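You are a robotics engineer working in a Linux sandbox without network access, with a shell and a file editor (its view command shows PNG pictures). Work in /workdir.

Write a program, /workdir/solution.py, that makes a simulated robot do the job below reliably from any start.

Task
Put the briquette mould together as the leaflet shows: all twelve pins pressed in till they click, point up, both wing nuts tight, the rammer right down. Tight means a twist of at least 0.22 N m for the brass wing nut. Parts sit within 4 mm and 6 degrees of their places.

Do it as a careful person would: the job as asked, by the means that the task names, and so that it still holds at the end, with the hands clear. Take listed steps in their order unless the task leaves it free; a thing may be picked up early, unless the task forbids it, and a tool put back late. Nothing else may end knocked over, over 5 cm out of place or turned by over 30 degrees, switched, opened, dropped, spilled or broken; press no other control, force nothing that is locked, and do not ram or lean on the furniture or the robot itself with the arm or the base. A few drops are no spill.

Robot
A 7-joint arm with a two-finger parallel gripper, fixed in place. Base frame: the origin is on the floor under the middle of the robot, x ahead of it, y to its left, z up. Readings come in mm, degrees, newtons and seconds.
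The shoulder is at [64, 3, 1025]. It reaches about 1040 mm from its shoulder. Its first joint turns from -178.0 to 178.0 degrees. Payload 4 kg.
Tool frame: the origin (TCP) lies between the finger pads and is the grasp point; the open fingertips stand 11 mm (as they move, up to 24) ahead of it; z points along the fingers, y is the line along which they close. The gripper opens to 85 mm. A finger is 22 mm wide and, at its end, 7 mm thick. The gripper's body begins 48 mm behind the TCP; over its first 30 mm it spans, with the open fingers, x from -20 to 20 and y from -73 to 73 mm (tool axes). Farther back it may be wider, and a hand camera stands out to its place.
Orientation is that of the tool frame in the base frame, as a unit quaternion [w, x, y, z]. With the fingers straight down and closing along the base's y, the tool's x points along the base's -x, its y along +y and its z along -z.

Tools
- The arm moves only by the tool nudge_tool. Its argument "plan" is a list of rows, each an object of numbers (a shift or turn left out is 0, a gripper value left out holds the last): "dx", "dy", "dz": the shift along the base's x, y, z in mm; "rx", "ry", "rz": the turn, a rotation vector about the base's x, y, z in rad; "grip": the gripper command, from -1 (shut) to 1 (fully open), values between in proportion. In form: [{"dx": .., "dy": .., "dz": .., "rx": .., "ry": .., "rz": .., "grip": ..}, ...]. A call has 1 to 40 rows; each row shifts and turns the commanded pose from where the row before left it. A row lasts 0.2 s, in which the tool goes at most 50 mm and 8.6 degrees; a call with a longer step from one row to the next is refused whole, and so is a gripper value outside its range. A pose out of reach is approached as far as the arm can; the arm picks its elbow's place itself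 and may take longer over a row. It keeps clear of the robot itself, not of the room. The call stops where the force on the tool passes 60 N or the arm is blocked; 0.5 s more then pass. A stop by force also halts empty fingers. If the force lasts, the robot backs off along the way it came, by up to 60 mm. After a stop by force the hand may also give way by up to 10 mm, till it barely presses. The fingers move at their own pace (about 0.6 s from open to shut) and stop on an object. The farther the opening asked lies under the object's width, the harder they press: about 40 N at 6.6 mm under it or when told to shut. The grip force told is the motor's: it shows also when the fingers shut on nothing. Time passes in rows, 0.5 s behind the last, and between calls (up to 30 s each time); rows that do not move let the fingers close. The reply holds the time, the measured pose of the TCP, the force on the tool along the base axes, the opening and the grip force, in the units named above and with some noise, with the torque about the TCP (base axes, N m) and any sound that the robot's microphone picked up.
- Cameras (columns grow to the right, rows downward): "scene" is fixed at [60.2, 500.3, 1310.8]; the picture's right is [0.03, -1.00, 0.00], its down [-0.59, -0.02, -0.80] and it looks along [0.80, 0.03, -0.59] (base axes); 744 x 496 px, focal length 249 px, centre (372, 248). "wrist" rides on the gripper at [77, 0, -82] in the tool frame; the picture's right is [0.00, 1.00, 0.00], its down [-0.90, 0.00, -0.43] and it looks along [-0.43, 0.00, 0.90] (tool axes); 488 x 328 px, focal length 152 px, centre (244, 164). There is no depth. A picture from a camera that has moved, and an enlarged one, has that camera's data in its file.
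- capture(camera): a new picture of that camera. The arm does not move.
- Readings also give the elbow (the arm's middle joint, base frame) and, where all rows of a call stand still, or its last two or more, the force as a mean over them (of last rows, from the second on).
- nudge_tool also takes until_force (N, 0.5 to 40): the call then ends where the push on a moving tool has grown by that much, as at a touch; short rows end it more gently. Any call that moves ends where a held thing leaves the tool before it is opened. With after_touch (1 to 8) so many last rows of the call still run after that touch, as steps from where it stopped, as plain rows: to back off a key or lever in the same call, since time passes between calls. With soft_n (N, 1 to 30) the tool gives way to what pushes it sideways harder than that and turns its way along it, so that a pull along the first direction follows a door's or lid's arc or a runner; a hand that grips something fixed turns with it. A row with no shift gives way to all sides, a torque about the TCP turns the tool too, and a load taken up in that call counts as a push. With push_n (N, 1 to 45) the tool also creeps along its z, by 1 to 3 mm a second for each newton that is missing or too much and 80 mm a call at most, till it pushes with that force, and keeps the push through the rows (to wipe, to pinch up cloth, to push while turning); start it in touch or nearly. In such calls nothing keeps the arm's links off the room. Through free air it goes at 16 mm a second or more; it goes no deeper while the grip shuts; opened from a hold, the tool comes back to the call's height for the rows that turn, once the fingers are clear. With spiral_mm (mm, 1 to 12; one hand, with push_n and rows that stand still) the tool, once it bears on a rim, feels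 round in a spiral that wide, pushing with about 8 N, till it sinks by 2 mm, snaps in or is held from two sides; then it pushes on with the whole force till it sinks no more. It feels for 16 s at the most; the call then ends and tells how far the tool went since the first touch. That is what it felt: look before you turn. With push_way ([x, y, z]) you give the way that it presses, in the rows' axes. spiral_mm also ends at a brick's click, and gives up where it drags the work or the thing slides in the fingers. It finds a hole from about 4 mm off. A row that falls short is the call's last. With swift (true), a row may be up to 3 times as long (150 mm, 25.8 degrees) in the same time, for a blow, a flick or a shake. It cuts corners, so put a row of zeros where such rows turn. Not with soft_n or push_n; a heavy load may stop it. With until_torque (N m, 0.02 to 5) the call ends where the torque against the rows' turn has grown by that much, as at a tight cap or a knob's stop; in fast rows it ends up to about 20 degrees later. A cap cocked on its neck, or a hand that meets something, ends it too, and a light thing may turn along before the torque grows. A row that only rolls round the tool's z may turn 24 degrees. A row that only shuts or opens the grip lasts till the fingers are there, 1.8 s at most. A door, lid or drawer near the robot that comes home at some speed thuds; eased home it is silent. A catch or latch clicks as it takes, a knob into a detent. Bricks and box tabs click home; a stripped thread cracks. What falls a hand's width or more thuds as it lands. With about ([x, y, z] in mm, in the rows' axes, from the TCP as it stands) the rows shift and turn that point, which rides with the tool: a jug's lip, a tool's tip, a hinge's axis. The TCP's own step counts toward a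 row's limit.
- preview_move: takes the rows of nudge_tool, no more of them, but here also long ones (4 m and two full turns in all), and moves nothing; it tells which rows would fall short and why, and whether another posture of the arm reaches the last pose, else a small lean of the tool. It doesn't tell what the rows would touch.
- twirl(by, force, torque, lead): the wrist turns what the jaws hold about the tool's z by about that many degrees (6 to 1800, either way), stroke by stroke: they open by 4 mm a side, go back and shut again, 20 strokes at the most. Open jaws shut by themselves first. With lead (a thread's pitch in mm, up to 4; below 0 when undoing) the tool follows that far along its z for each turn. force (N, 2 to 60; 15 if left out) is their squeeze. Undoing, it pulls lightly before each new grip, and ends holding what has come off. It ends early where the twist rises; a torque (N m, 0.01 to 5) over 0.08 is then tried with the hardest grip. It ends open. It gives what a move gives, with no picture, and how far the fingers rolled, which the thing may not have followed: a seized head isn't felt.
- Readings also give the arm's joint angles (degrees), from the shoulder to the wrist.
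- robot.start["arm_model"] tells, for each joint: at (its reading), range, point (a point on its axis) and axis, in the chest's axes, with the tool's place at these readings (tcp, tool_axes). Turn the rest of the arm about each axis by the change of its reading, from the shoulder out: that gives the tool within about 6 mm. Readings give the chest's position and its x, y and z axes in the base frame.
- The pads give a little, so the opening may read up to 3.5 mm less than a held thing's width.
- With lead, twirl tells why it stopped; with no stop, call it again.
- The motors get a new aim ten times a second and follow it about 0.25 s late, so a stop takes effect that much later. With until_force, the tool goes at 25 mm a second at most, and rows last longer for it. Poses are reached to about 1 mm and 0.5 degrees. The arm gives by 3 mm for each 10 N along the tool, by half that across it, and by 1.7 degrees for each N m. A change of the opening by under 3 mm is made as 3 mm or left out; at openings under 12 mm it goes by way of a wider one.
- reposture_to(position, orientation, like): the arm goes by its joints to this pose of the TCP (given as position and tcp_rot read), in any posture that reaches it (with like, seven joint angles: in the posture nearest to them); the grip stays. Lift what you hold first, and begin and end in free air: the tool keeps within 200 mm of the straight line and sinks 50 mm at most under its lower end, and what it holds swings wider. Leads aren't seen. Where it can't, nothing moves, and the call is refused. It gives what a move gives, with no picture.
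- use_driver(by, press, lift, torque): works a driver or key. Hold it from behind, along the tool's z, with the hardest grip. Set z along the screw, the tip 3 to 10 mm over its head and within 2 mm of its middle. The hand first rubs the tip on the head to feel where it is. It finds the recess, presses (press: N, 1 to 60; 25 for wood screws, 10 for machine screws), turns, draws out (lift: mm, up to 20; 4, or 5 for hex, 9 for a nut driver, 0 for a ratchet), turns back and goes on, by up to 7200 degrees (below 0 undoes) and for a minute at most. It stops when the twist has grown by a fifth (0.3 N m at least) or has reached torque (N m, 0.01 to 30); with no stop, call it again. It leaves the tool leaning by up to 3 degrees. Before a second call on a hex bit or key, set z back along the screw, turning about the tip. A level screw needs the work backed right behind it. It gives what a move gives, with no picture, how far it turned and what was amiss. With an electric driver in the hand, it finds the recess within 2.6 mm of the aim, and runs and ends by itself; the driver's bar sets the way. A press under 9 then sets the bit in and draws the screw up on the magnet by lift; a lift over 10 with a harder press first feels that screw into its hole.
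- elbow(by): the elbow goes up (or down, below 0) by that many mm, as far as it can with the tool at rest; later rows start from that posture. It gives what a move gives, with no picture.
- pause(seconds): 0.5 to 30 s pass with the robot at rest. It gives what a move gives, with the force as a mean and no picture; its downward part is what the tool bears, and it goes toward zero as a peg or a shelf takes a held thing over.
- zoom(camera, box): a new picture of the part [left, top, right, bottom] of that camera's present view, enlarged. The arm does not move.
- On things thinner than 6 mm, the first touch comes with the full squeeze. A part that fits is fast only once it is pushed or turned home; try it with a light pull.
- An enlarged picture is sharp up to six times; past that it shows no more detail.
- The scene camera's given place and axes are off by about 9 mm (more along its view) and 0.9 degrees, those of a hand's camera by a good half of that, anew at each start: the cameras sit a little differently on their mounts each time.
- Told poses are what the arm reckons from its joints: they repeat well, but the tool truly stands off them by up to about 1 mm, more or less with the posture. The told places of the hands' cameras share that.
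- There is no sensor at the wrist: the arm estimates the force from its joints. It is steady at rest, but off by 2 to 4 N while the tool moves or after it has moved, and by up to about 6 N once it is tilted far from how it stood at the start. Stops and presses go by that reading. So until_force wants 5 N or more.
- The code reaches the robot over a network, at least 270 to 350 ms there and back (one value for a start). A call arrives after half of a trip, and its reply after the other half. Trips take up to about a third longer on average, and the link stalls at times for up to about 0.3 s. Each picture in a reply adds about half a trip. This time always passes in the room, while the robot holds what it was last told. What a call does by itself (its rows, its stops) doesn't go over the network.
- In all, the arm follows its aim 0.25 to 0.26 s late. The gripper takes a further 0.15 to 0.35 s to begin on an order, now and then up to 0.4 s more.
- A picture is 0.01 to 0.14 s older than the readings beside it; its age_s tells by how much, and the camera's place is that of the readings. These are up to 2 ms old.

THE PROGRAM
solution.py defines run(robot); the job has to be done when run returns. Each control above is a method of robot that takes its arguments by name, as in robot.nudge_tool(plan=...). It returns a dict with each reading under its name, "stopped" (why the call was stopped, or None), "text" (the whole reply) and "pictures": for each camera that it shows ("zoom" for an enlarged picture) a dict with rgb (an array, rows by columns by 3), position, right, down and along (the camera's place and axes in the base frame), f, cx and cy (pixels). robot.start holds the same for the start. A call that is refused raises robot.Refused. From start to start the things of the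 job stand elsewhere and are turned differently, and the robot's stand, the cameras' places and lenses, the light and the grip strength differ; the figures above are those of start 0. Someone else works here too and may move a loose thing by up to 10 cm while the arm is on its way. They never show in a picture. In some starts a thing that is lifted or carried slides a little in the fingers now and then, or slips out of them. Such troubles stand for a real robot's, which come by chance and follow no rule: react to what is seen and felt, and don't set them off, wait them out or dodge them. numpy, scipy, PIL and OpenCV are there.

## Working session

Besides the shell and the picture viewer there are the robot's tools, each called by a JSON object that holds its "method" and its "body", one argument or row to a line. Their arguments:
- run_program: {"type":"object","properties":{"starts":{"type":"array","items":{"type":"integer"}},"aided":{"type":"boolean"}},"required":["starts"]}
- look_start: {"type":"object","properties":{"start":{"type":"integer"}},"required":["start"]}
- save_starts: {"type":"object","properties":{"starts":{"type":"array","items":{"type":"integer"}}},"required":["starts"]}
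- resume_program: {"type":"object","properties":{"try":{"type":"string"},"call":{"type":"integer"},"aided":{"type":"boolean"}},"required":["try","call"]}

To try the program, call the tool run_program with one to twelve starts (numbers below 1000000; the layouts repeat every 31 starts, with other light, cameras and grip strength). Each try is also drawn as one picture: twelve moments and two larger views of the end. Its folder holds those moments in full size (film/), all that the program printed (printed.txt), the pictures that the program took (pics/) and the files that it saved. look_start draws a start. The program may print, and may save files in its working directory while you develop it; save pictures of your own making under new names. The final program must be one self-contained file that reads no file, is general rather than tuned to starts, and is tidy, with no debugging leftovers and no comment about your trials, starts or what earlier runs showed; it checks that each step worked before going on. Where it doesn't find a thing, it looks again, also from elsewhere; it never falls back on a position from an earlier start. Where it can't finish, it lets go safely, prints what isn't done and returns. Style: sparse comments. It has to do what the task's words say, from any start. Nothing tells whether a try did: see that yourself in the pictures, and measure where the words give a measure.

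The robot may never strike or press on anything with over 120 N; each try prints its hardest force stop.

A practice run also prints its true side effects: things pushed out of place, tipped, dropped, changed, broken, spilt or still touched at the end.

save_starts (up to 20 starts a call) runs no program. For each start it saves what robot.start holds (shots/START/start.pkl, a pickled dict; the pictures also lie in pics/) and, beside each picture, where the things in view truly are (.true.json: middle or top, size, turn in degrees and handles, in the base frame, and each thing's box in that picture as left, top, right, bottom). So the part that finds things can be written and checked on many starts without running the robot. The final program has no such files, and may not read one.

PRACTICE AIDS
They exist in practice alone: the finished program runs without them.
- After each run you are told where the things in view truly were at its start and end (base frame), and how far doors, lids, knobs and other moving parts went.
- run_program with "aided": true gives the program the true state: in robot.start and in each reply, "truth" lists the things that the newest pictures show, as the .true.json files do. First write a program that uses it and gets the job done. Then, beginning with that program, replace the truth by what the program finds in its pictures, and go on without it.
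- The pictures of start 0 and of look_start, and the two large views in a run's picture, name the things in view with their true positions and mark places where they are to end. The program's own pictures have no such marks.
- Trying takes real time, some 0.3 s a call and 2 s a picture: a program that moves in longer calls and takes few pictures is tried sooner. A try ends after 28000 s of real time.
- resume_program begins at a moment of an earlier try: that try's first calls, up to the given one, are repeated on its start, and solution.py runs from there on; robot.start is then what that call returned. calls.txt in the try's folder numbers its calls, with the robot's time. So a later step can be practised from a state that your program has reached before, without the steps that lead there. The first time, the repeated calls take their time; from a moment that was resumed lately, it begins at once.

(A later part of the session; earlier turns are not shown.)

```bash
cd /workdir; cat src/g_job.py
```

```text
ASIDE = polar(np.repeat([0.0, 2.0, 0.0, 4.0], [1, 6, 1, 6]), np.arange(0, 840, 60))


class Job(Bench):
    """The steps of the leaflet."""
    SHAPES = {"lifter": lifter_shape(), "barrel": barrel_shape(), "rammer": rammer_shape()}

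    # ---- finding the parts

    def survey(self):
        """Finds the board, and roughly what stands on it."""
        places = [self.on_base(x, 70, -BASE_THICK) for x in (-260, 20, 300)]
        views = [self.view(p, 900, 0, -12, 190, 0) for p in places]
        guess = self.base @ shift(0, 60, -BASE_THICK)
        T, share = fit(views, board_shape(), guess, (30, 30, 0.05, 0.02, 0.02, 30), (20, 10, 5, 3, 2))
        note('board', between(guess, T), share)  # dev
        self.things["board"] = stand(T[:3, 3], yaw_of(T)) if share > 0.5 else guess
        found = [(name, *f) for name in self.SHAPES for v, p in zip(views, places) for f in self.guesses(name, v, p, 260)]
        for name, T, score in sorted(found, key=lambda f: -f[2]):
            if name not in self.things and not self.taken(name, T):
                self.things[name] = T
                note('survey', name, pp(T), score, truth(name))  # dev
        return True

    def taken(self, name, T):
        others = set(self.SHAPES) & set(self.things) - self.fitted - {name}
        return any(gap(T[:3, 3], self.things[other][:3, 3]) < 40 for other in others)

    def guesses(self, name, view, place, half, heights=(-BASE_THICK,)):
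        """Likely poses of the part about that place and their scores, best first."""
        found = [f for z in heights for f in search([view], self.SHAPES[name], np.r_[place[:2], self.level(z)], half)]
        return sorted(((T, score - 0.15 * self.taken(name, T)) for T, score in found if score > 0.25), key=lambda f: -f[1])

    def places(self, name, likely):
        """Where to look for a part: where it was lost or is likely to be, then all over the board."""
        first = ([self.lost_at.pop(name)] if name in self.lost_at else []) + [likely]
        spots = [self.on_base(x, y) for y in (40, 190, -80) for x in (-380, -190, 0, 190, 380)]
        return [np.r_[p[:2], self.level(-BASE_THICK)] for p in first + sorted(spots, key=lambda p: gap(p, first[0]))]

    def measure(self, name, guess):
        """The part's pose from two close views, and the share of its edges that match.

        Only the inner holes tell the rammer from itself turned by 45 degrees."""
        shape, middle = self.SHAPES[name], apply(guess, [0, 0, 0.6 * self.SHAPES[name].level + 15 * (name == "rammer")])
        views = [self.view(middle, 108, side, 16, guess[2, 3] - self.level() + 145, 0) for side in (-50, 50)]
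        level = fit(views, shape, stand(guess[:3, 3], yaw_of(guess)), LEVEL, (8, 5, 3, 1.5, 1))
        best = fit(views, shape, guess, FREE, (8, 5, 3, 1.5, 1))
        for lean in polar(9.0, np.arange(0, 360, 60)) if max(best[1], level[1]) < 0.65 else ():
            best = max(best, fit(views, shape, moved(guess, np.r_[0, 0, 0, lean]), FREE, (10, 6, 4, 3, 1.5, 1)), key=lambda f: f[1])
        T = level[0] if level[1] > best[1] - 0.06 else best[0]
        return best_of((P, np.mean([fit([v], shape, P, (3, 3, 3, 1, 1, 2), (2.5, 1.5, 1))[1] for v in views]))
                       for P in [T, T @ turn(z=45)][:1 + (name == "rammer")])

    def measure_tumbled(self, name, place):
        """The pose of the part if it lies about there other than upright."""
        (solid, find), found = TUMBLED[name][:2], []
        for enough in (0.65, 0.55):
            views = [self.view(place, 165, side, lean, 150, 0) for side, lean in ((0, -10), (-70, 22), (0, 28), (70, 22))]
            found.append(find(views, place))
            T, share = best_of(found)
            note('tumbled', name, share, T is not None and pp(T), truth(name))  # dev
            if share < 0.4 or lean_of(T) < 25:
                return None
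            if share > enough:
                return T
            place = apply(T, solid.middle)

    def locate(self, name):
        """Finds the part on the board or, where it may have fallen there, on the base."""
        for place in self.places(name, self.things.get(name, self.base)[:3, 3]):
            if name in self.fallen and (T := self.measure_tumbled(name, place + 50 * UP)) is not None:
                self.things[name] = T
                return T
            on_base = int(gap(place, self.base[:3, 3]) < 130)
            view = self.view(place, 190, 0, -5, 150, 0)
            guesses = self.guesses(name, view, place, 190, (-BASE_THICK, 0, 22, 45, 69)[:1 + 4 * on_base])
            for guess in [self.base @ SEATS[name]] * on_base + [T for T, _ in guesses[:2 + 2 * on_base]]:
                T, share = self.measure(name, guess)
                note('locate', name, pp(guess), pp(T), share, truth(name))  # dev
                sunk = gap(T[:3, 3], self.base[:3, 3]) < 60 and T[2, 3] < self.level(SEATS[name][2, 3] - 4)
                if share > 0.51 + 0.08 * self.taken(name, T) and not sunk:
                    self.things[name] = T
                    return T
        trouble = Trouble if name in self.fallen else Snag
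        self.fallen.add(name)
        raise trouble(f"the {name} was not found")

    def upend(self, name):
        """Stands up a part that has tumbled or is hemmed in, or else lays it so that this can be done next."""
        solid, _, holds, leans = TUMBLED[name]
        T, grasps = self.things[name], [Grasp(g.tool @ turn(z=a), g.width, g.opening, g.cost, g.run_in) for g in holds() for a in (0, 180)]
        spot, relief = self.free_spot(name, 75, self.on_base(200, -40)), self.relief(name)

        def laid(*poses):
            poses = [turn(z=a) @ P for P in poses for a in range(0, 360, 24)]
            poses = [shift(*spot - foot_of(np.concatenate(self.bulk(name, P)))) @ P for P in poses]
            return [P for P in poses if relief.above(np.concatenate(self.bulk(name, P))) > -1]

        def option(start, goals, costs=None):
            self.things[name] = start
            return self.choose(name, [g.at(start) for g in grasps], goals, costs=costs)
        upright = laid(*(turn(y=lean) for lean in leans))
        grasp, goal, _ = option(T, upright)
        if grasp is None:
            lying = laid(T, turn(x=90), turn(x=-90))
            grasp, goal, _ = option(T, lying, [min(option(P, upright[::2])[2], 20) for P in lying])
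        note('upend', name, grasp and (apply(inv(T), grasp.tool[:3, 3]), tilt_of(grasp.tool), 'to', pp(inv(self.base) @ goal), tilt_of(goal @ inv(T) @ grasp.tool)))  # dev
        if grasp is None:
            raise Trouble(f"the {name} cannot be reached")
        self.fallen.add(name)
        if self.take(name, grasp, solid):
            self.see_held(solid)
            self.set_down(goal, grasp.run_in)
        return False

    def keep_base(self):
        """With a part in the hand, makes sure of where the base is."""
        arm, (name, held) = self.arm, self.held
        view = arm.look(self.on_base(0, 0), 140)
        for P in self.bulk(name, arm.pose @ held):
            view.hide(P)
        if not self.see_base(view):
            self.let_go()
            self.follow_base()
            raise Snag("the base was not seen in its place")

    def follow_base(self):
        for side in (0, 40, -40):
            if self.see_base(self.view(self.on_base(0, 0), 115, side, 0, 135, 0)):
                return
            for T in self.base_in(self.arm.look(), self.on_base(0, 0), 200, 2.5, (0,))[:1]:
                self.things["base"] = T @ turn(z=180 * (abs(wrap(yaw_of(T) - yaw_of(self.base))) > 90))
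        raise Trouble("the base was lost from sight")

    def hover(self, shape, goal):
        """Carries the part there, and looks how it sits in the fingers and where the base is."""
        self.see_held(shape)
        self.carry(goal)
        self.see_held(shape)
        self.keep_base()

    def see_held(self, shape):
        arm, (name, held) = self.arm, self.held
        known = arm.pose @ held
        T, share = fit([self.look_at(name, known)], shape, known, (5, 5, 3, 5, 5, 10), (8, 5, 3, 1.5, 1))
        note('held', name, between(known, T), share, pp(T), truth(name, T[:3, 3], 70))  # dev
        if share > 0.5:
            self.held = name, inv(arm.pose) @ T
        return share > 0.5

    def slip_on(self, shape, seat, clear, stops):
        """Lowers the held part over the pins to its seat on the base, looking again at each height in stops."""
        for aside in ((0, 0), (1.5, 0), (-1.5, 0), (0, 1.5), (0, -1.5)):
            self.hover(shape, self.base @ shift(z=clear) @ seat)
            for height in stops:
                left = self.lower(self.base @ shift(*aside, height) @ seat, 10, 0 if height else 10)
                note('slip on', self.held[0], height, left, self.arm.reply['force'], truth(self.held[0]))  # dev
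                if left > 8:
                    self.doubted = set(self.seated)
                    break
                if height == stops[-1]:
                    return
                self.see_held(shape)
        raise Snag(f"the {self.held[0]} does not go down")

    def check_seat(self, name, presses):
        """True if the part is seen on its seat, or else felt there when it is pressed down at those points of it."""
        seat, middle = SEATS[name] @ turn(z=180 * (self.things[name][:3, 0] @ self.base[:3, 0] < 0)), shift(z=self.SHAPES[name].level)
        T, share = self.measure(name, self.base @ seat)
        off = between(self.base @ seat @ middle, T @ middle)
        note('seat', name, off, share, truth(name))  # dev
        seated = share > 0.5 and norm(off[:3]) < 3.5 and norm(off[3:]) < 4
        for _ in range(2):
            if not seated:
                self.follow_base()
                high = [self.press_on(p + 60 * UP) - p[2] for p in apply(self.base @ seat, presses)]
                note('felt', np.array(high))  # dev
                seated = np.abs(high).max() < 2.5
        if seated:
            self.things[name] = self.base @ seat
            self.fitted.add(name)
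        return seated

    def over_seat(self, T):
        """True if a part with that pose lies in line with its seat, however high."""
        return gap(T[:3, 3], self.base[:3, 3]) < 7 and abs(wrap(yaw_of(T) - yaw_of(self.base), 180)) < 6 and lean_of(T) < 15

    def attempt(self, step, tries=18):
        """Repeats a step till it says that it has worked."""
        for _ in range(tries):
            why = "it did not work in several tries"
            try:
                if step():
                    self.tried = []
                    return
            except (Snag, ValueError, cv2.error) as snag:
                why = str(snag)
                isinstance(snag, Snag) or note(traceback.format_exc())  # dev
                note('SNAG', why)  # dev
                self.let_go()
        raise Trouble(why)

    # ---- the pins

    def pin_views(self, place):
        return [self.view(place, 135, side, lean, STUD_TOP + 55, 0) for side, lean in ((0, -12), (-45, 8), (45, 8))]

    def find_pins(self):
        for x, y in ((-230, 0), (230, 0), (-200, 130), (200, 130), (0, 160)):
            place = self.on_base(x, y, PIN_LENGTH - BASE_THICK)
            rack, score = find_rack(self.pin_views(place), place, 170)
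            note('rack', pp(inv(self.base) @ rack), score)  # dev
            if score > 0.33:
                self.things["rack"] = rack
                for tip in apply(rack, RACK):
                    self.add_pin(stand(tip - PIN_LENGTH * UP))
                return True
        raise Trouble("the pins were not found")

    def loose_pins(self):
        return [name for name in self.things if name.startswith("pin")]

    def add_pin(self, T):
        self.things[next(f"pin {k}" for k in range(99) if f"pin {k}" not in self.things)] = T

    def off_known_pins(self, *places):
        """True if none of the places lies in a pin or stud that is already known."""
        known = [self.things[name] for name in self.loose_pins()]
        known += [self.base @ shift(*HOLES[k] - PIN_DEPTH * UP) for k in self.seated]
        known += [self.base @ shift(x, 0, STUD_TOP - PIN_LENGTH) for x in (-STUD_AT, STUD_AT)]
        return all(off_pin(K, p) > 8 for K in known for p in places)

    def measure_pin(self, rough):
        """The pose of a pin not yet known that stands or lies about there, or None."""
        tip, middle = apply(rough, np.outer((PIN_LENGTH, 50), UP))
        views = [self.view(middle, 58, side, lean, 115, 0) for side, lean in ((-60, 22), (0, -8), (60, 22))]
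        tips = find_tips(views, tip, 24, np.arange(-15, 16, 1.5)) if lean_of(rough) < 45 else []
        found = [(T, share - 0.58) for T, share in (fit_standing_pin(views, p) for p in list(filter(self.off_known_pins, tips))[:2]) if share]
        if all(margin < 0.15 for _, margin in found):
            ground = Relief(middle, self.level(-BASE_THICK - BOARD_THICK), [self.bulk(name)[0] for name in ("board", "rack", "base")])
            T, share = fit_lying_pin(views, ground, middle)
            found.append((T, share - 0.4 - 0.15 * (lean_of(T) < 45)))
        note('measure pin', lean_of(rough) < 45, [(round(s, 2), apply(inv(self.base) @ T, [0, 0, 42.5]).round(), round(lean_of(T))) for T, s in found], truth('pin', middle, 22))  # dev
        found = [(T, margin) for T, margin in found if margin > 0 and self.off_known_pins(*apply(T, np.outer((10, 40, 70), UP)))]
        return max(found, key=lambda f: f[1])[0] if found else None

    def recount_pins(self, everywhere):
        """Looks for pins till all twelve are accounted for."""
        if not self.pins_missing():
            return
        self.follow_base()
        places = self.places("pin", self.base[:3, 3])
        places.insert(1, np.r_[self.things["rack"][:2, 3], places[0][2]])
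        for place in places if everywhere else places[:3]:
            views, found = self.pin_views(place), []
            for rough in spot_pins(views, place, 135):
                mark = apply(rough, (PIN_LENGTH - 3 if lean_of(rough) < 45 else PIN_LENGTH / 2) * UP)
                if self.off_known_pins(mark):
                    found.append((rough, mark, fit_standing_pin(views, mark + 3 * UP, ((0, 1), (7, 6)))[1] if lean_of(rough) < 45 else 0.62))
            for rough, mark, _ in sorted(found, key=lambda f: -f[2])[:5]:
                if self.off_known_pins(mark) and (T := self.measure_pin(rough)) is not None:
                    self.add_pin(T)
                    if not self.pins_missing():
                        return

    def pins_missing(self):
        return len(self.loose_pins()) + len(self.seated) < len(HOLES)

    def pin_spots(self, name, room, reach):
        """A few level places with that much room for a pin, and their costs.

        The best are near, within reach, away from the edge and from tall things, and open toward the robot."""
        relief, board = self.relief(name), self.things["board"]
        spots = np.r_[apply(board, box(np.arange(-420, 421, 15), np.arange(-110, 120, 15), (0,))),
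< truncated lines 277-482 >
...s)

    # ---- the barrel

    def fit_barrel(self):
        shape = self.SHAPES["barrel"]
        self.follow_base()
        T, rim = self.locate("barrel"), [(0, y, BARREL_HIGH) for y in (-BARREL_WALL, BARREL_WALL)]
        if self.over_seat(T):
            if self.check_seat("barrel", rim):
                return True
            T = self.locate("barrel")
        seats = [self.base @ SEATS["barrel"] @ turn(z=a) for a in (0, 180)]
        grasp, goal, _ = self.choose("barrel", [g.at(T) for g in wall_grasps((-90, 90), (0, 8, 16), (17, 14))],
                                     [shift(z=8) @ S for S in seats], (40, 80))
        if lean_of(T) > 35:
            return self.upend("barrel")
        if grasp is None:
            return self.fetch_barrel(T)
        seat = inv(self.base) @ shift(z=-8) @ goal
        note('grasp', apply(inv(T), grasp.tool[:3, 3]), yaw_of(inv(T) @ grasp.tool), tilt_of(grasp.tool))  # dev
        if not self.take("barrel", grasp, shape):
            return False
        self.slip_on(shape, seat, PIN_LENGTH, (30, 0))
        self.release(7, 45)
        return self.check_seat("barrel", rim)

    def fetch_barrel(self, T):
        """Stands the barrel nearer, where the hand can take it from straight above."""
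        spot = self.free_spot("barrel", 62, self.on_base(200, -40))
        goals = [stand(spot, yaw_of(self.base) + a) for a in (0, 180, 30, 210, -30, 150)]
        goals = [G for G in goals if self.relief("barrel").above(np.concatenate(self.bulk("barrel", shift(z=1) @ G))) > 0]
        grasps = [g.at(T) for g in wall_grasps([a for a in range(0, 360, 10) if 25 < a % 180 < 155], range(0, 66, 5), (20, 16, 12, 9, 6))]
        grasp, goal, _ = self.choose("barrel", grasps, goals, (40, 30), self.bulk("barrel")[1:])
        if grasp is None:
            return self.upend("barrel")
        note('grasp', apply(inv(T), grasp.tool[:3, 3]), yaw_of(inv(T) @ grasp.tool), tilt_of(grasp.tool), 'to', pp(inv(self.base) @ goal))  # dev
        if self.take("barrel", grasp, self.SHAPES["barrel"]):
            self.see_held(self.SHAPES["barrel"])
            self.set_down(goal)
        return False

    # ---- the wing nuts

    def measure_nut(self, name, near):
        """True if a nut other than the one already known lies there."""
        above = max(105, near[2] - self.level() + 45)
        for ways in (((-60, 25), (0, -8), (60, 25)), ((-90, 12), (-20, 20), (35, 10))):
            T, share = NUT_PATCH.find([self.view(near, 36, side, lean, above, 0) for side, lean in ways], near)
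            note('nut', name, near, share, T is not None and (pp(inv(self.base) @ T), T[2, :3].round(2)), truth('nut', near))  # dev
            if not 0.25 < share < 0.65:
                break
            near = np.r_[apply(T, NUT_MIDDLE)[:2], near[2]]
        if share > 0.6 and all(norm(apply(T, NUT_MIDDLE) - p) > 9 for p in self.nuts()):
            self.things[name] = T
        return name in self.things

    def nuts(self):
        return [apply(T, NUT_MIDDLE) for name, T in self.things.items() if name.startswith("nut")]

    def locate_nut(self, name):
        near = self.on_base(370, -50)
        if name in self.things:
            near = apply(self.things.pop(name), NUT_MIDDLE)
            if self.measure_nut(name, near):
                return True
        tried = []
        for place in self.places("nut", near):
            view, relief = self.view(place, 150, 0, -5, 150, 0), self.relief()
            for p in sorted((relief.hit(view.eye, p, 8) for p in spot_nuts(view, place[2] + 6)), key=lambda p: gap(p, place)):
                fresh = all(gap(p, q) > 18 for q in tried + self.nuts())
                if fresh and abs(apply(inv(self.things["board"]), p)[1]) < 270 and gap(p, self.arm.shoulder) < 980:
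                    tried.append(p)
                    if self.measure_nut(name, p):
                        return True
        return False

    def nut_grasps(self, name, most_askew):
        T, relief, points, grasps = self.things[name], self.relief(name), skin(NUT_PIECES), []
        for met, axis, askew in nut_holds(points):
            side = met @ axis
            middle = met.mean(0) + ((side.min() + side.max()) / 2 - side.mean()) * axis
            if askew <= most_askew and abs(T[2, :3] @ axis) < 0.75:
                grasps += pinches(apply(T, points), apply(T, middle), T[:3, :3] @ axis, np.ptp(side), relief, 0.08 * askew)
        return grasps

    def lying_goals(self, name, spot, upright):
        """Ways to lay the nut at the spot with the same side up, and what it would cost to stand it up from each."""
        T = self.things[name]
        roll = 180 - np.copysign(90 - np.copysign(17, T[2, 0]), T[2, 1])
        goals = [stand(spot + HUB_RADIUS * UP, a) @ turn(y=90) @ turn(z=roll) @ shift(*-NUT_MIDDLE) for a in range(0, 360, 15)]
        self.things[name], costs = goals[0], []
        grasps = self.nut_grasps(name, 0)
        for G in goals:
            self.things[name] = G
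            turned = [g.at(G @ inv(goals[0])) for g in grasps]
            costs.append(min(self.choose(name, turned, upright[::2])[2], 6))
        self.things[name] = T
        return goals, list(ndimage.uniform_filter1d(np.array(costs, float) - min(costs), 3, mode="wrap"))

    def right_nut(self, name):
        """Stands the nut on its hub near the robot, or else lays it there so that this can be done next."""
        T, spot = self.things[name], self.free_spot(name, 50, self.on_base(175, -50))
        upright = [stand(spot, a) for a in range(0, 360, 15)]
        grasp, goal, cost = self.choose(name, self.nut_grasps(name, 20), upright)
        note('upright', grasp and (round(grasp.width), round(grasp.cost, 1), round(tilt_of(grasp.tool)), round(tilt_of(goal @ inv(T) @ grasp.tool))), cost)  # dev
        if cost > -1.5:
            goals, costs = self.lying_goals(name, spot, upright)
            other = self.choose(name, self.nut_grasps(name, 50), goals, costs=costs)
            grasp, goal, cost = other if other[2] < cost - 2 else (grasp, goal, cost)
            note('flat', grasp and (round(grasp.width), round(grasp.cost, 1), round(tilt_of(grasp.tool)), round(tilt_of(goal @ inv(T) @ grasp.tool))), cost)  # dev
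        if grasp is None:
            if not self.shove(name, NUT_SPINE):
                raise Trouble("a wing nut cannot be reached")
        elif self.take(name, grasp, NUT):
            self.see_held(NUT)
            self.set_down(goal)

    def find_nuts(self):
        for name in ("nut 0", "nut 1"):
            if name not in self.things:
                self.locate_nut(name)
        return True

    def fit_nut(self, name, x):
        """Takes an upright nut by its hub and runs it down the stud at x."""
        if not self.locate_nut(name):
            raise Trouble("a wing nut was not found")
        T = self.things[name]
        if gap(T[:3, 3], self.on_base(x, 0)) < 5 and NUT_SEAT - 3 < T[2, 3] - self.level() < STUD_TOP - 2:
            return self.go_to_nut(name, x) and self.run_down(name, x)
        grasps = [Grasp(stand(T[:3, 3], yaw_of(T)) @ down([0, 0, 3], a) @ shift(z=-tip_ahead(16.6)), 16.6, 30) for a in (0, 180)]
        stud = self.on_base(x, 0, STUD_TOP + 5)
        grasp = self.choose(name, grasps, [stand(stud, a) for a in range(0, 360, 60)])[0] if lean_of(T) < 8 else None
        if grasp is None:
            self.right_nut(name)
            return False
        self.things[name] = stand(T[:3, 3], yaw_of(T))
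        if not self.take(name, grasp, NUT):
            return False
        self.start_nut(x)
        return self.run_down(name, x)

    def twist(self, axis, by, step, still=2, **stops):
        """Turns the hand about the stud, following its thread. True if it was stopped."""
        arm, angles = self.arm, np.linspace(0, by, int(abs(by) / step) + 2)[1:]
        poses = [stand(axis + PITCH * a / 360 * UP, a) @ shift(*-axis) @ arm.aim for a in angles]
        return arm.run(poses + poses[-1:] * still, **stops)

    def start_nut(self, x):
        """Sets the held nut on the stud and turns it till a light pull shows that the thread has it."""
        arm = self.arm
        yaw = arm.azimuth(self.on_base(x, 0)) + 90 + yaw_of(arm.pose @ self.held[1]) - arm.roll_of(arm.pose)
        across = apply(inv(self.base), arm.aim[:3, 3])[0] * x < 0
        behind_barrel = [self.on_base(s * 0.8 * x, 88) for s in (-1, 1)]
        self.carry(stand(self.on_base(x, 0, STUD_TOP + 12), yaw), [behind_barrel if across else ()])
        self.keep_base()
        for aside in ASIDE:
            goal = stand(self.on_base(x, 0, STUD_TOP) + aside, yaw)
            left = self.lower(goal, 6, 14)
            self.twist(self.on_base(x, 0), -179, 12, until_torque=0.6)
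            low, before = arm.aim, arm.pose[2, 3]
            held = arm.move(shift(z=12) @ low, step=1.5, until_force=7)
            note('stud', left, held, arm.pose[2, 3] - before, arm.reply['force'], arm.width)  # dev
            self.check_hold()
            if held:
                arm.move(low, still=1)
                name, held = self.held
                self.things[name], self.held = arm.pose @ held, None
                return
            arm.move(shift(z=10) @ goal @ inv(self.held[1]), still=1)
        raise Snag("a wing nut does not take the thread")

    def see_nut(self, name, axis):
        """Measures the height and turn of the nut on its stud. False if it is not there."""
        known = stand(np.r_[axis[:2], self.things[name][2, 3]], yaw_of(self.things[name]))
        view, best = self.arm.look(known[:3, 3] + NUT_MIDDLE, 30), (known, 0.0)
        for a in (0, 30, -30, 60, -60, 90):
            if best[1] < 0.75:
                best = max(best, fit([view], NUT, known @ turn(z=a), (0.5, 0.5, 5, 0.5, 0.5, 10), (3, 2, 1, 1)), key=lambda f: f[1])
        self.things[name] = stand(np.r_[axis[:2], best[0][2, 3]], yaw_of(best[0]))
        note('on stud', best[0][2, 3] - self.level(), best[1], between(known, best[0])[[0, 1, 5]], self.arm.reply['moment'][2])  # dev
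        return best[1] > 0.45

    def go_to_nut(self, name, x):
        self.follow_base()
        axis, T = self.on_base(x, 0), self.things[name]
        az = self.arm.azimuth(axis)
        self.travel(down(np.r_[axis[:2], T[2, 3] + 35], az + wrap(yaw_of(T) - az, 180)), 50)
        return True

    def stroke(self, name, axis, most, step):
        """Takes the hub of the nut on its stud and turns it down by that much at most. Returns the turn, and if it was stopped."""
        arm, T, az = self.arm, self.things[name], self.arm.azimuth(axis)
        roll = 70 + wrap(yaw_of(T) - az - 70, 180)
        back, goal = arm.roll_of(arm.aim) - az - roll, down(T[:3, 3] + (3 + tip_ahead(16.6)) * UP, az + roll)
        rolls = [arm.aim @ turn(z=a) for a in np.linspace(0, back, int(abs(back) / 23) + 2)[1:]]
        arm.run(rolls + arm.path(rolls[-1], goal, 15, 5) + [goal])
        arm.settle()
        arm.run([goal] * 2)
        arm.grip(0)
        stopped = self.twist(axis, -min(most, 100 + roll), step, until_torque=0.55)
        by = az + roll - arm.roll_of(arm.pose)
        self.things[name] = T @ stand(-PITCH * by / 360 * UP, -by)
        return by, stopped

    def open_on_nut(self, name, axis):
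        self.arm.grip(50)
        if not self.see_nut(name, axis):
            raise Snag("a wing nut was not seen on its stud")
        return self.things[name][2, 3] - self.level(NUT_SEAT)

    def run_down(self, name, x):
        """Turns the nut till it is just over the barrel's ear. Tightened by itself, it would cock the barrel."""
        axis, heights = self.on_base(x, 0), np.zeros(0)
        for _ in range(30):
            heights = np.r_[heights[-6:], self.open_on_nut(name, axis)]
            left = (np.median(heights) - 0.3) / PITCH * 360
            by, stopped = self.stroke(name, axis, min(left, 179), 12) if left > 25 else (0, True)
            heights -= PITCH * by / 360
            if stopped:
                self.arm.grip(50)
                self.arm.rise(45)
                return True
        raise Trouble("a wing nut does not run down its stud")

    def tighten(self, name, x):
        self.go_to_nut(name, x)
        arm, axis, idle = self.arm, self.on_base(x, 0), [self.arm.reply["moment"][2]]
        for _ in range(12):
            self.open_on_nut(name, axis)
            idle.append(arm.reply["moment"][2])
            stopped = self.stroke(name, axis, 179, 8)[1]
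            held = inv(arm.pose) @ self.things[name]
            tight = (stopped or arm.reply["moment"][2] - np.mean(idle) > 0.4) and self.ease_home(axis, np.mean(idle))
            self.things[name] = arm.pose @ held
            if tight:
                self.twist(axis, 3, 3)
                if self.open_on_nut(name, axis) < 1.8:
                    arm.rise(45)
                    return True
        raise Trouble("a wing nut does not get tight on the barrel's ear")

    def ease_home(self, axis, idle):
        """Turns on in small steps. True once the twist is well above what is asked, False if it stays slack."""
        twists, tight = [], False
        while len(twists) < 15:
            self.twist(axis, -4, 5, 4)
            twists.append(self.arm.reply["moment"][2] - idle)
            tight = twists[-1] > 0.9 or np.sum(twists[-2:]) > 2 * 0.62
            if tight or len(twists) > 2 and np.mean(twists[-3:]) < 0.25:
                break
        note('tighten', np.array(twists) * 10, self.arm.width, self.arm.heard, truth('nut', axis), truth('barrel'))  # dev
        return tight

    # ---- the rammer

    def fit_rammer(self):
        shape = self.SHAPES["rammer"]
        self.follow_base()
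        if "rammer" in self.things and gap(self.things["rammer"][:3, 3], self.base[:3, 3]) < 20 and self.press_rammer(20):
            return True
        T = self.locate("rammer")
        grasps = [Grasp(T @ down([0, 0, KNOB_AT], yaw, tilt) @ shift(z=10 - tip_ahead(34)), 34, 56)
                  for yaw in range(0, 360, 10) for tilt in range(0, 66, 5)]
        seats = [self.base @ SEATS["rammer"] @ turn(z=a) for a in range(0, 360, 90)]
        grasp, goal, _ = self.choose("rammer", grasps, seats, (60, 110))
        if grasp is None or lean_of(T) > 35:
            return self.upend("rammer")
        seat = inv(self.base) @ goal
        note('grasp', apply(inv(T), grasp.tool[:3, 3]), yaw_of(inv(T) @ grasp.tool), tilt_of(grasp.tool))  # dev
        if not self.take("rammer", grasp, shape):
            return False
        self.slip_on(shape, seat, STUD_TOP + 22, (0,))
        self.release(16, 45)
        return self.press_rammer(12)

    def press_rammer(self, force):
        """Presses on the knob. True if the rammer is right down."""
        knob = np.r_[self.base[:2, 3], self.things["rammer"][2, 3] + RAMMER_HIGH]
        top = self.press_on(knob, force) - self.level(LIFTER_THICK + RAMMER_HIGH)
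        note('knob', top, truth('rammer'))  # dev
        return abs(top) < 3
```

```bash
cd /workdir; sed -n 272,486p src/g_job.py
```

```text
        """A few level places with that much room for a pin, and their costs.

        The best are near, within reach, away from the edge and from tall things, and open toward the robot."""
        relief, board = self.relief(name), self.things["board"]
        spots = np.r_[apply(board, box(np.arange(-420, 421, 15), np.arange(-110, 120, 15), (0,))),
                      apply(self.things["rack"], box((-44, 0, 44), (-25, 25), (-70,)))]

        def around(radius):
            return relief.height(spots[:, None] + disc(radius)) - spots[:, 2:]
        costs = (gap(spots, self.things[name][:3, 3]) / 300 + 0.03 * np.maximum(gap(spots, self.arm.shoulder) - reach, 0)
                 + 0.5 * (around(85).max(1) > 30) + 0.03 * np.maximum(-70 - apply(inv(board), spots)[:, 1], 0))
        toward = (self.arm.shoulder - spots) * [1, 1, 0] / gap(spots, self.arm.shoulder)[:, None]
        for back in (70, 110, 150):
            costs += 0.7 * (relief.height((spots + back * toward)[:, None] + disc(40)).max(1) - spots[:, 2] > back - 50)
        costs[(abs(around(room)).max(1) > 1) | (around(45).max(1) > 30)] = np.inf
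        chosen = []
        while len(chosen) < 4 and costs.min() < np.inf:
            chosen.append((spots[costs.argmin()], costs.min()))
            costs[gap(spots, chosen[-1][0]) < 80] = np.inf
        return chosen

    def right_pin(self, name):
        """Stands the pin where the hand can take it from above, or else lays it down flat end away. False if it can't be gripped."""
        rough = self.things.pop(name)
        self.lost_at["pin"], T = rough[:3, 3], self.measure_pin(rough)
        if T is None:
            return True
        relief, self.things[name], points = self.relief(), T, skin(PIN.pieces, 2.0)
        across = stand(T[:3, 3], heading(T[:, 2])) @ turn(y=lean_of(T))
        rolls = (0, -8, 8, -16, 16, -26, 26) if lean_of(T) > 60 else range(-80, 91, 20)
        grasps = [g for z in (6, 14, 28, 42, 54, 64, 72) for roll in rolls for g in pinches(
            apply(T, points[abs(points[:, 2] - z) < 10]), apply(T, z * UP), (across @ turn(z=roll))[:3, 1], 12.0, relief, 0.03 * abs(z - 50))]
        axis = apply(T, np.outer(np.arange(0, 86, 5), UP))
        grasps = [g for g in grasps if not (abs(apply(shift(z=75) @ inv(g.tool), axis)) < (28, 40, 33)).all(1).any()]
        upright = [(stand(p, a), cost) for p, cost in self.pin_spots(name, 22, 690) for a in range(0, 360, 20)]
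        lying = [(stand(p + 6 * UP, self.arm.azimuth(p) + 180 + a) @ turn(y=90) @ turn(z=roll) @ inv(across) @ T @ shift(z=-PIN_LENGTH / 2), cost + abs(a) / 30)
                 for p, cost in self.pin_spots(name, 52, 760) for a in (0, 25, -25, 50, -50, 90, -90, 180) for roll in (0, -20, 20)]
        for goals in (upright, lying):
            grasp, goal, _ = self.choose(name, grasps, [G for G, _ in goals], (15, 30), costs=[cost for _, cost in goals])
            note('right pin', name, len(grasps), grasp and (round(tilt_of(grasp.tool)), round(grasp.cost, 1), round(lean_of(goal)), apply(inv(self.base), goal[:3, 3]).round()))  # dev
            if grasp:
                if self.take(name, grasp, PIN):
                    self.set_down(goal)
                return True
        return False

    def hole_yaw(self, k):
        """The fingers close along the ring of holes; the pin sits in them toward its middle."""
        inward = heading(self.on_base(0, 0) - apply(self.base, HOLES[k]))
        facing = abs(wrap(inward - self.arm.azimuth(self.on_base(0, 0)))) < 90
        return (inward, 4.0) if facing else (inward + 180, -4.0)

    def take_pin(self, name, k):
        """Takes a standing pin by its top, in the way that suits the hole. False if the pin is not yet in the hand."""
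        arm, relief, known = self.arm, self.relief(name), self.things[name]
        top = known @ stand(PIN_LENGTH * UP, -yaw_of(known))
        yaw, offset = self.hole_yaw(k)

        def grasp(above=0.0):
            return top @ down([0, 0, above - PIN_GRIP], yaw, tilt) @ shift(-offset, 0, -tip_ahead(12))
        ways = [(0, yaw + a) for a in (0, 30, -30, 60, -60, 90, -90)] + [(t, arm.azimuth(top[:3, 3])) for t in (6, 10, 14)]
        for tilt, yaw in ways if lean_of(known) < 30 else ():
            if self.can_reach(grasp(), 80) and relief.clearance(grasp(), 12, 26) > 0.5:
                break
        else:
            if not self.right_pin(name) and not (self.in_the_way(name) and self.shove(name, PIN_SPINE)):
                self.put_off[name] = len(self.seated)
            return False
        self.travel(grasp(PIN_GRIP + 32), 26)
        view = arm.look(apply(top, -15 * UP), 25)
        top, share = fit([view], standing_pin_shape(), top, (9, 9, 0.05, 0.5, 0.5, 0.01), (3, 2, 1, 0.7))
        note('pin', name, top[:3, 3] - apply(known, 85 * UP), lean_of(top), share, 'tilt', tilt)  # dev
        self.lost_at["pin"] = self.things.pop(name)[:3, 3]
        if share < 0.45:
            return False
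        arm.move(grasp(), step=25, still=1)
        if not 8 < arm.grip(0) < 14:
            arm.grip(26)
            arm.rise(PIN_GRIP + 30)
            return False
        H = inv(arm.pose) @ top @ shift(z=-PIN_LENGTH)
        self.held = name, shift(H[0, 3], 0, H[2, 3]) @ turn(y=heading(-H[[2, 0], 2])) @ turn(x=180)
        self.held_width = arm.width
        arm.move(shift(*28 * top[:3, 2]) @ arm.aim, step=14)
        self.check_hold()
        return True

    def set_pin(self, k):
        """Brings the held pin in from the side, low over the base, and presses it into the hole."""
        arm, corner = self.arm, np.sign(HOLES[k])

        def over(height, aside=(0, 0)):
            return stand(apply(self.base, HOLES[k] + np.r_[aside[:2], height]), self.hole_yaw(k)[0])
        side = np.sign(apply(inv(self.base), arm.aim[:3, 3])[0])
        lane = [self.on_base(side * 125, corner[1] * 45), self.on_base(side * 60, corner[1] * 45)]
        around = [self.on_base(x * side, corner[1] * 66) for x in (30, -25)]
        beside = np.maximum(HOLES[k] + 27 * corner, (-99, -42, 0)) - HOLES[k]
        self.carry(over(26, beside), [(), lane, lane + around, lane[1:], lane[1:] + around])
        if not self.see_base():
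            self.carry(over(PIN_LENGTH + 20))
            self.keep_base()
            self.carry(over(26, beside))
        rim = PIN_DEPTH
        for aside in ASIDE:
            left = self.lower(over(-PIN_DEPTH, aside), 12, 10)
            note('in', k, left, arm.heard, arm.reply['force'])  # dev
            clicked, rim, z = arm.clicked, max(rim, left), arm.pose[2, 3]
            if clicked or left < rim - 4:
                clicked = (clicked or self.push(22, 13)) | self.push(22, 13)
                self.check_hold()
                if clicked or left + arm.pose[2, 3] - z < rim - 8:
                    break
            arm.move(shift(z=16) @ arm.aim, step=10, still=1)
        else:
            raise Snag("a pin did not find its hole")
        arm.grip(16.5)
        self.held = None
        arm.rise(PIN_GRIP + 30)
        if clicked:
            self.seated.add(k)
        return clicked or self.press_home(k)

    def press_home(self, k):
        """Presses on the point of the pin that stands in the hole."""
        arm, hole = self.arm, apply(self.base, HOLES[k])
        self.travel(down(hole + (PIN_LENGTH + 32) * UP, self.hole_yaw(k)[0]), 0)
        arm.touch(30, 6)
        clicked = arm.clicked | self.push(34, 26)
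        top = arm.pose[2, 3] - tip_ahead(0) - self.level(PIN_LENGTH - PIN_DEPTH)
        arm.rise(45)
        note('home', k, clicked, top)  # dev
        if home := clicked or abs(top) < 1.5:
            self.seated.add(k)
        else:
            self.lost_at["pin"] = hole
        return home

    def push(self, depth, force):
        """Presses straight down, making up for the way that the arm bends. True at a click."""
        arm = self.arm
        arm.move(shift(*polar(-0.11 * depth, arm.azimuth(arm.aim[:3, 3]), -depth)) @ arm.aim, step=4, until_force=force)
        note('push', arm.heard, between(arm.aim, arm.pose), apply(inv(self.base), arm.pose[:3, 3]), arm.reply['force'])  # dev
        return arm.clicked

    def fit_pin(self, k):
        self.recount_pins(everywhere=False)
        for name in self.loose_pins():
            for free in set(range(len(HOLES))) - self.seated:
                T = self.things.get(name)
                if T is not None and lean_of(T) < 8 and gap(T[:3, 3], apply(self.base, HOLES[free])) < 4 and T[2, 3] < self.level(-3):
                    del self.things[name]
                    self.press_home(free)
        if k in self.seated:
            return True
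        if not self.next_pin():
            self.recount_pins(everywhere=True)
        if not self.next_pin():
            if not any(self.shove(name, PIN_SPINE) for name in self.loose_pins()):
                raise Trouble("a pin is missing or out of the fingers' reach")
            self.put_off = {}
        return self.take_pin(self.next_pin(), k) and self.set_pin(k)

    def in_the_way(self, name):
        return (abs(apply(inv(self.base) @ self.things[name], PIN_LENGTH / 2 * UP)[:2]) < (110, 75)).all()

    def next_pin(self):
        """Pins that are in the way on the base come first, then those that stand, then those that lie."""
        def rank(name):
            T = self.things[name]
            in_rack = min(gap(apply(self.things["rack"], RACK), T[:3, 3])) < 4
            group = 0 if self.in_the_way(name) else 3 if lean_of(T) > 30 else 2 if in_rack else 1
            return group, gap(T[:3, 3], self.arm.shoulder) + gap(T[:3, 3], self.base[:3, 3])
        return min((name for name in self.loose_pins() if self.put_off.get(name) != len(self.seated)), key=rank, default=None)

    def press_pins(self):
        rack = apply(inv(self.base), self.things["rack"][:3, 3])
        for k in [0, 1, 2, 3] + sorted(range(4, 12), key=lambda k: (-round(HOLES[k, 1]), -gap(HOLES[k], rack))):
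            self.attempt(lambda: self.fit_pin(k))
        return True

    def check_pins(self):
        """A lifter that was raised again on the pins may have drawn some out."""
        self.doubted = {k for k in self.doubted if not self.press_home(k)}
        return not self.doubted

    # ---- the lifter

    def fit_lifter(self):
        shape = self.SHAPES["lifter"]
        self.follow_base()
        T, posts = self.locate("lifter"), [(0, y, POST_TOP) for y in (-POST_AT, POST_AT)]
        if self.over_seat(T):
            if self.check_seat("lifter", posts):
                return True
            T = self.locate("lifter")
        grasps = [Grasp(T @ down([0, y, POST_TOP - depth], yaw, tilt) @ shift(z=-tip_ahead(15)), 15, 30,
                        2 * abs(np.sin(np.radians(yaw))) - 0.1 * depth)
                  for y in (-POST_AT, POST_AT) for yaw in range(0, 360, 15) for tilt in range(0, 50, 8) for depth in (26, 22, 18)]
        seats = [self.base @ turn(z=a) for a in (0, 180)]
        grasp, goal, _ = self.choose("lifter", grasps, [shift(z=10) @ S for S in seats], (40, 85), self.bulk("lifter")[:2])
        if gap(T[:3, 3], self.base[:3, 3]) < 50:
            self.doubted = set(self.seated)
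        if grasp is None or lean_of(T) > 35:
            return self.upend("lifter")
        seat = inv(self.base) @ shift(z=-10) @ goal
        note('grasp', apply(inv(T), grasp.tool[:3, 3]), yaw_of(inv(T) @ grasp.tool), tilt_of(grasp.tool))  # dev
        if not self.take("lifter", grasp, shape):
            return False
        self.slip_on(shape, seat, PIN_LENGTH + 5, (10,))
        self.release(8, 75)
        return self.check_seat("lifter", posts)

    # ---- the barrel

    def fit_barrel(self):
```

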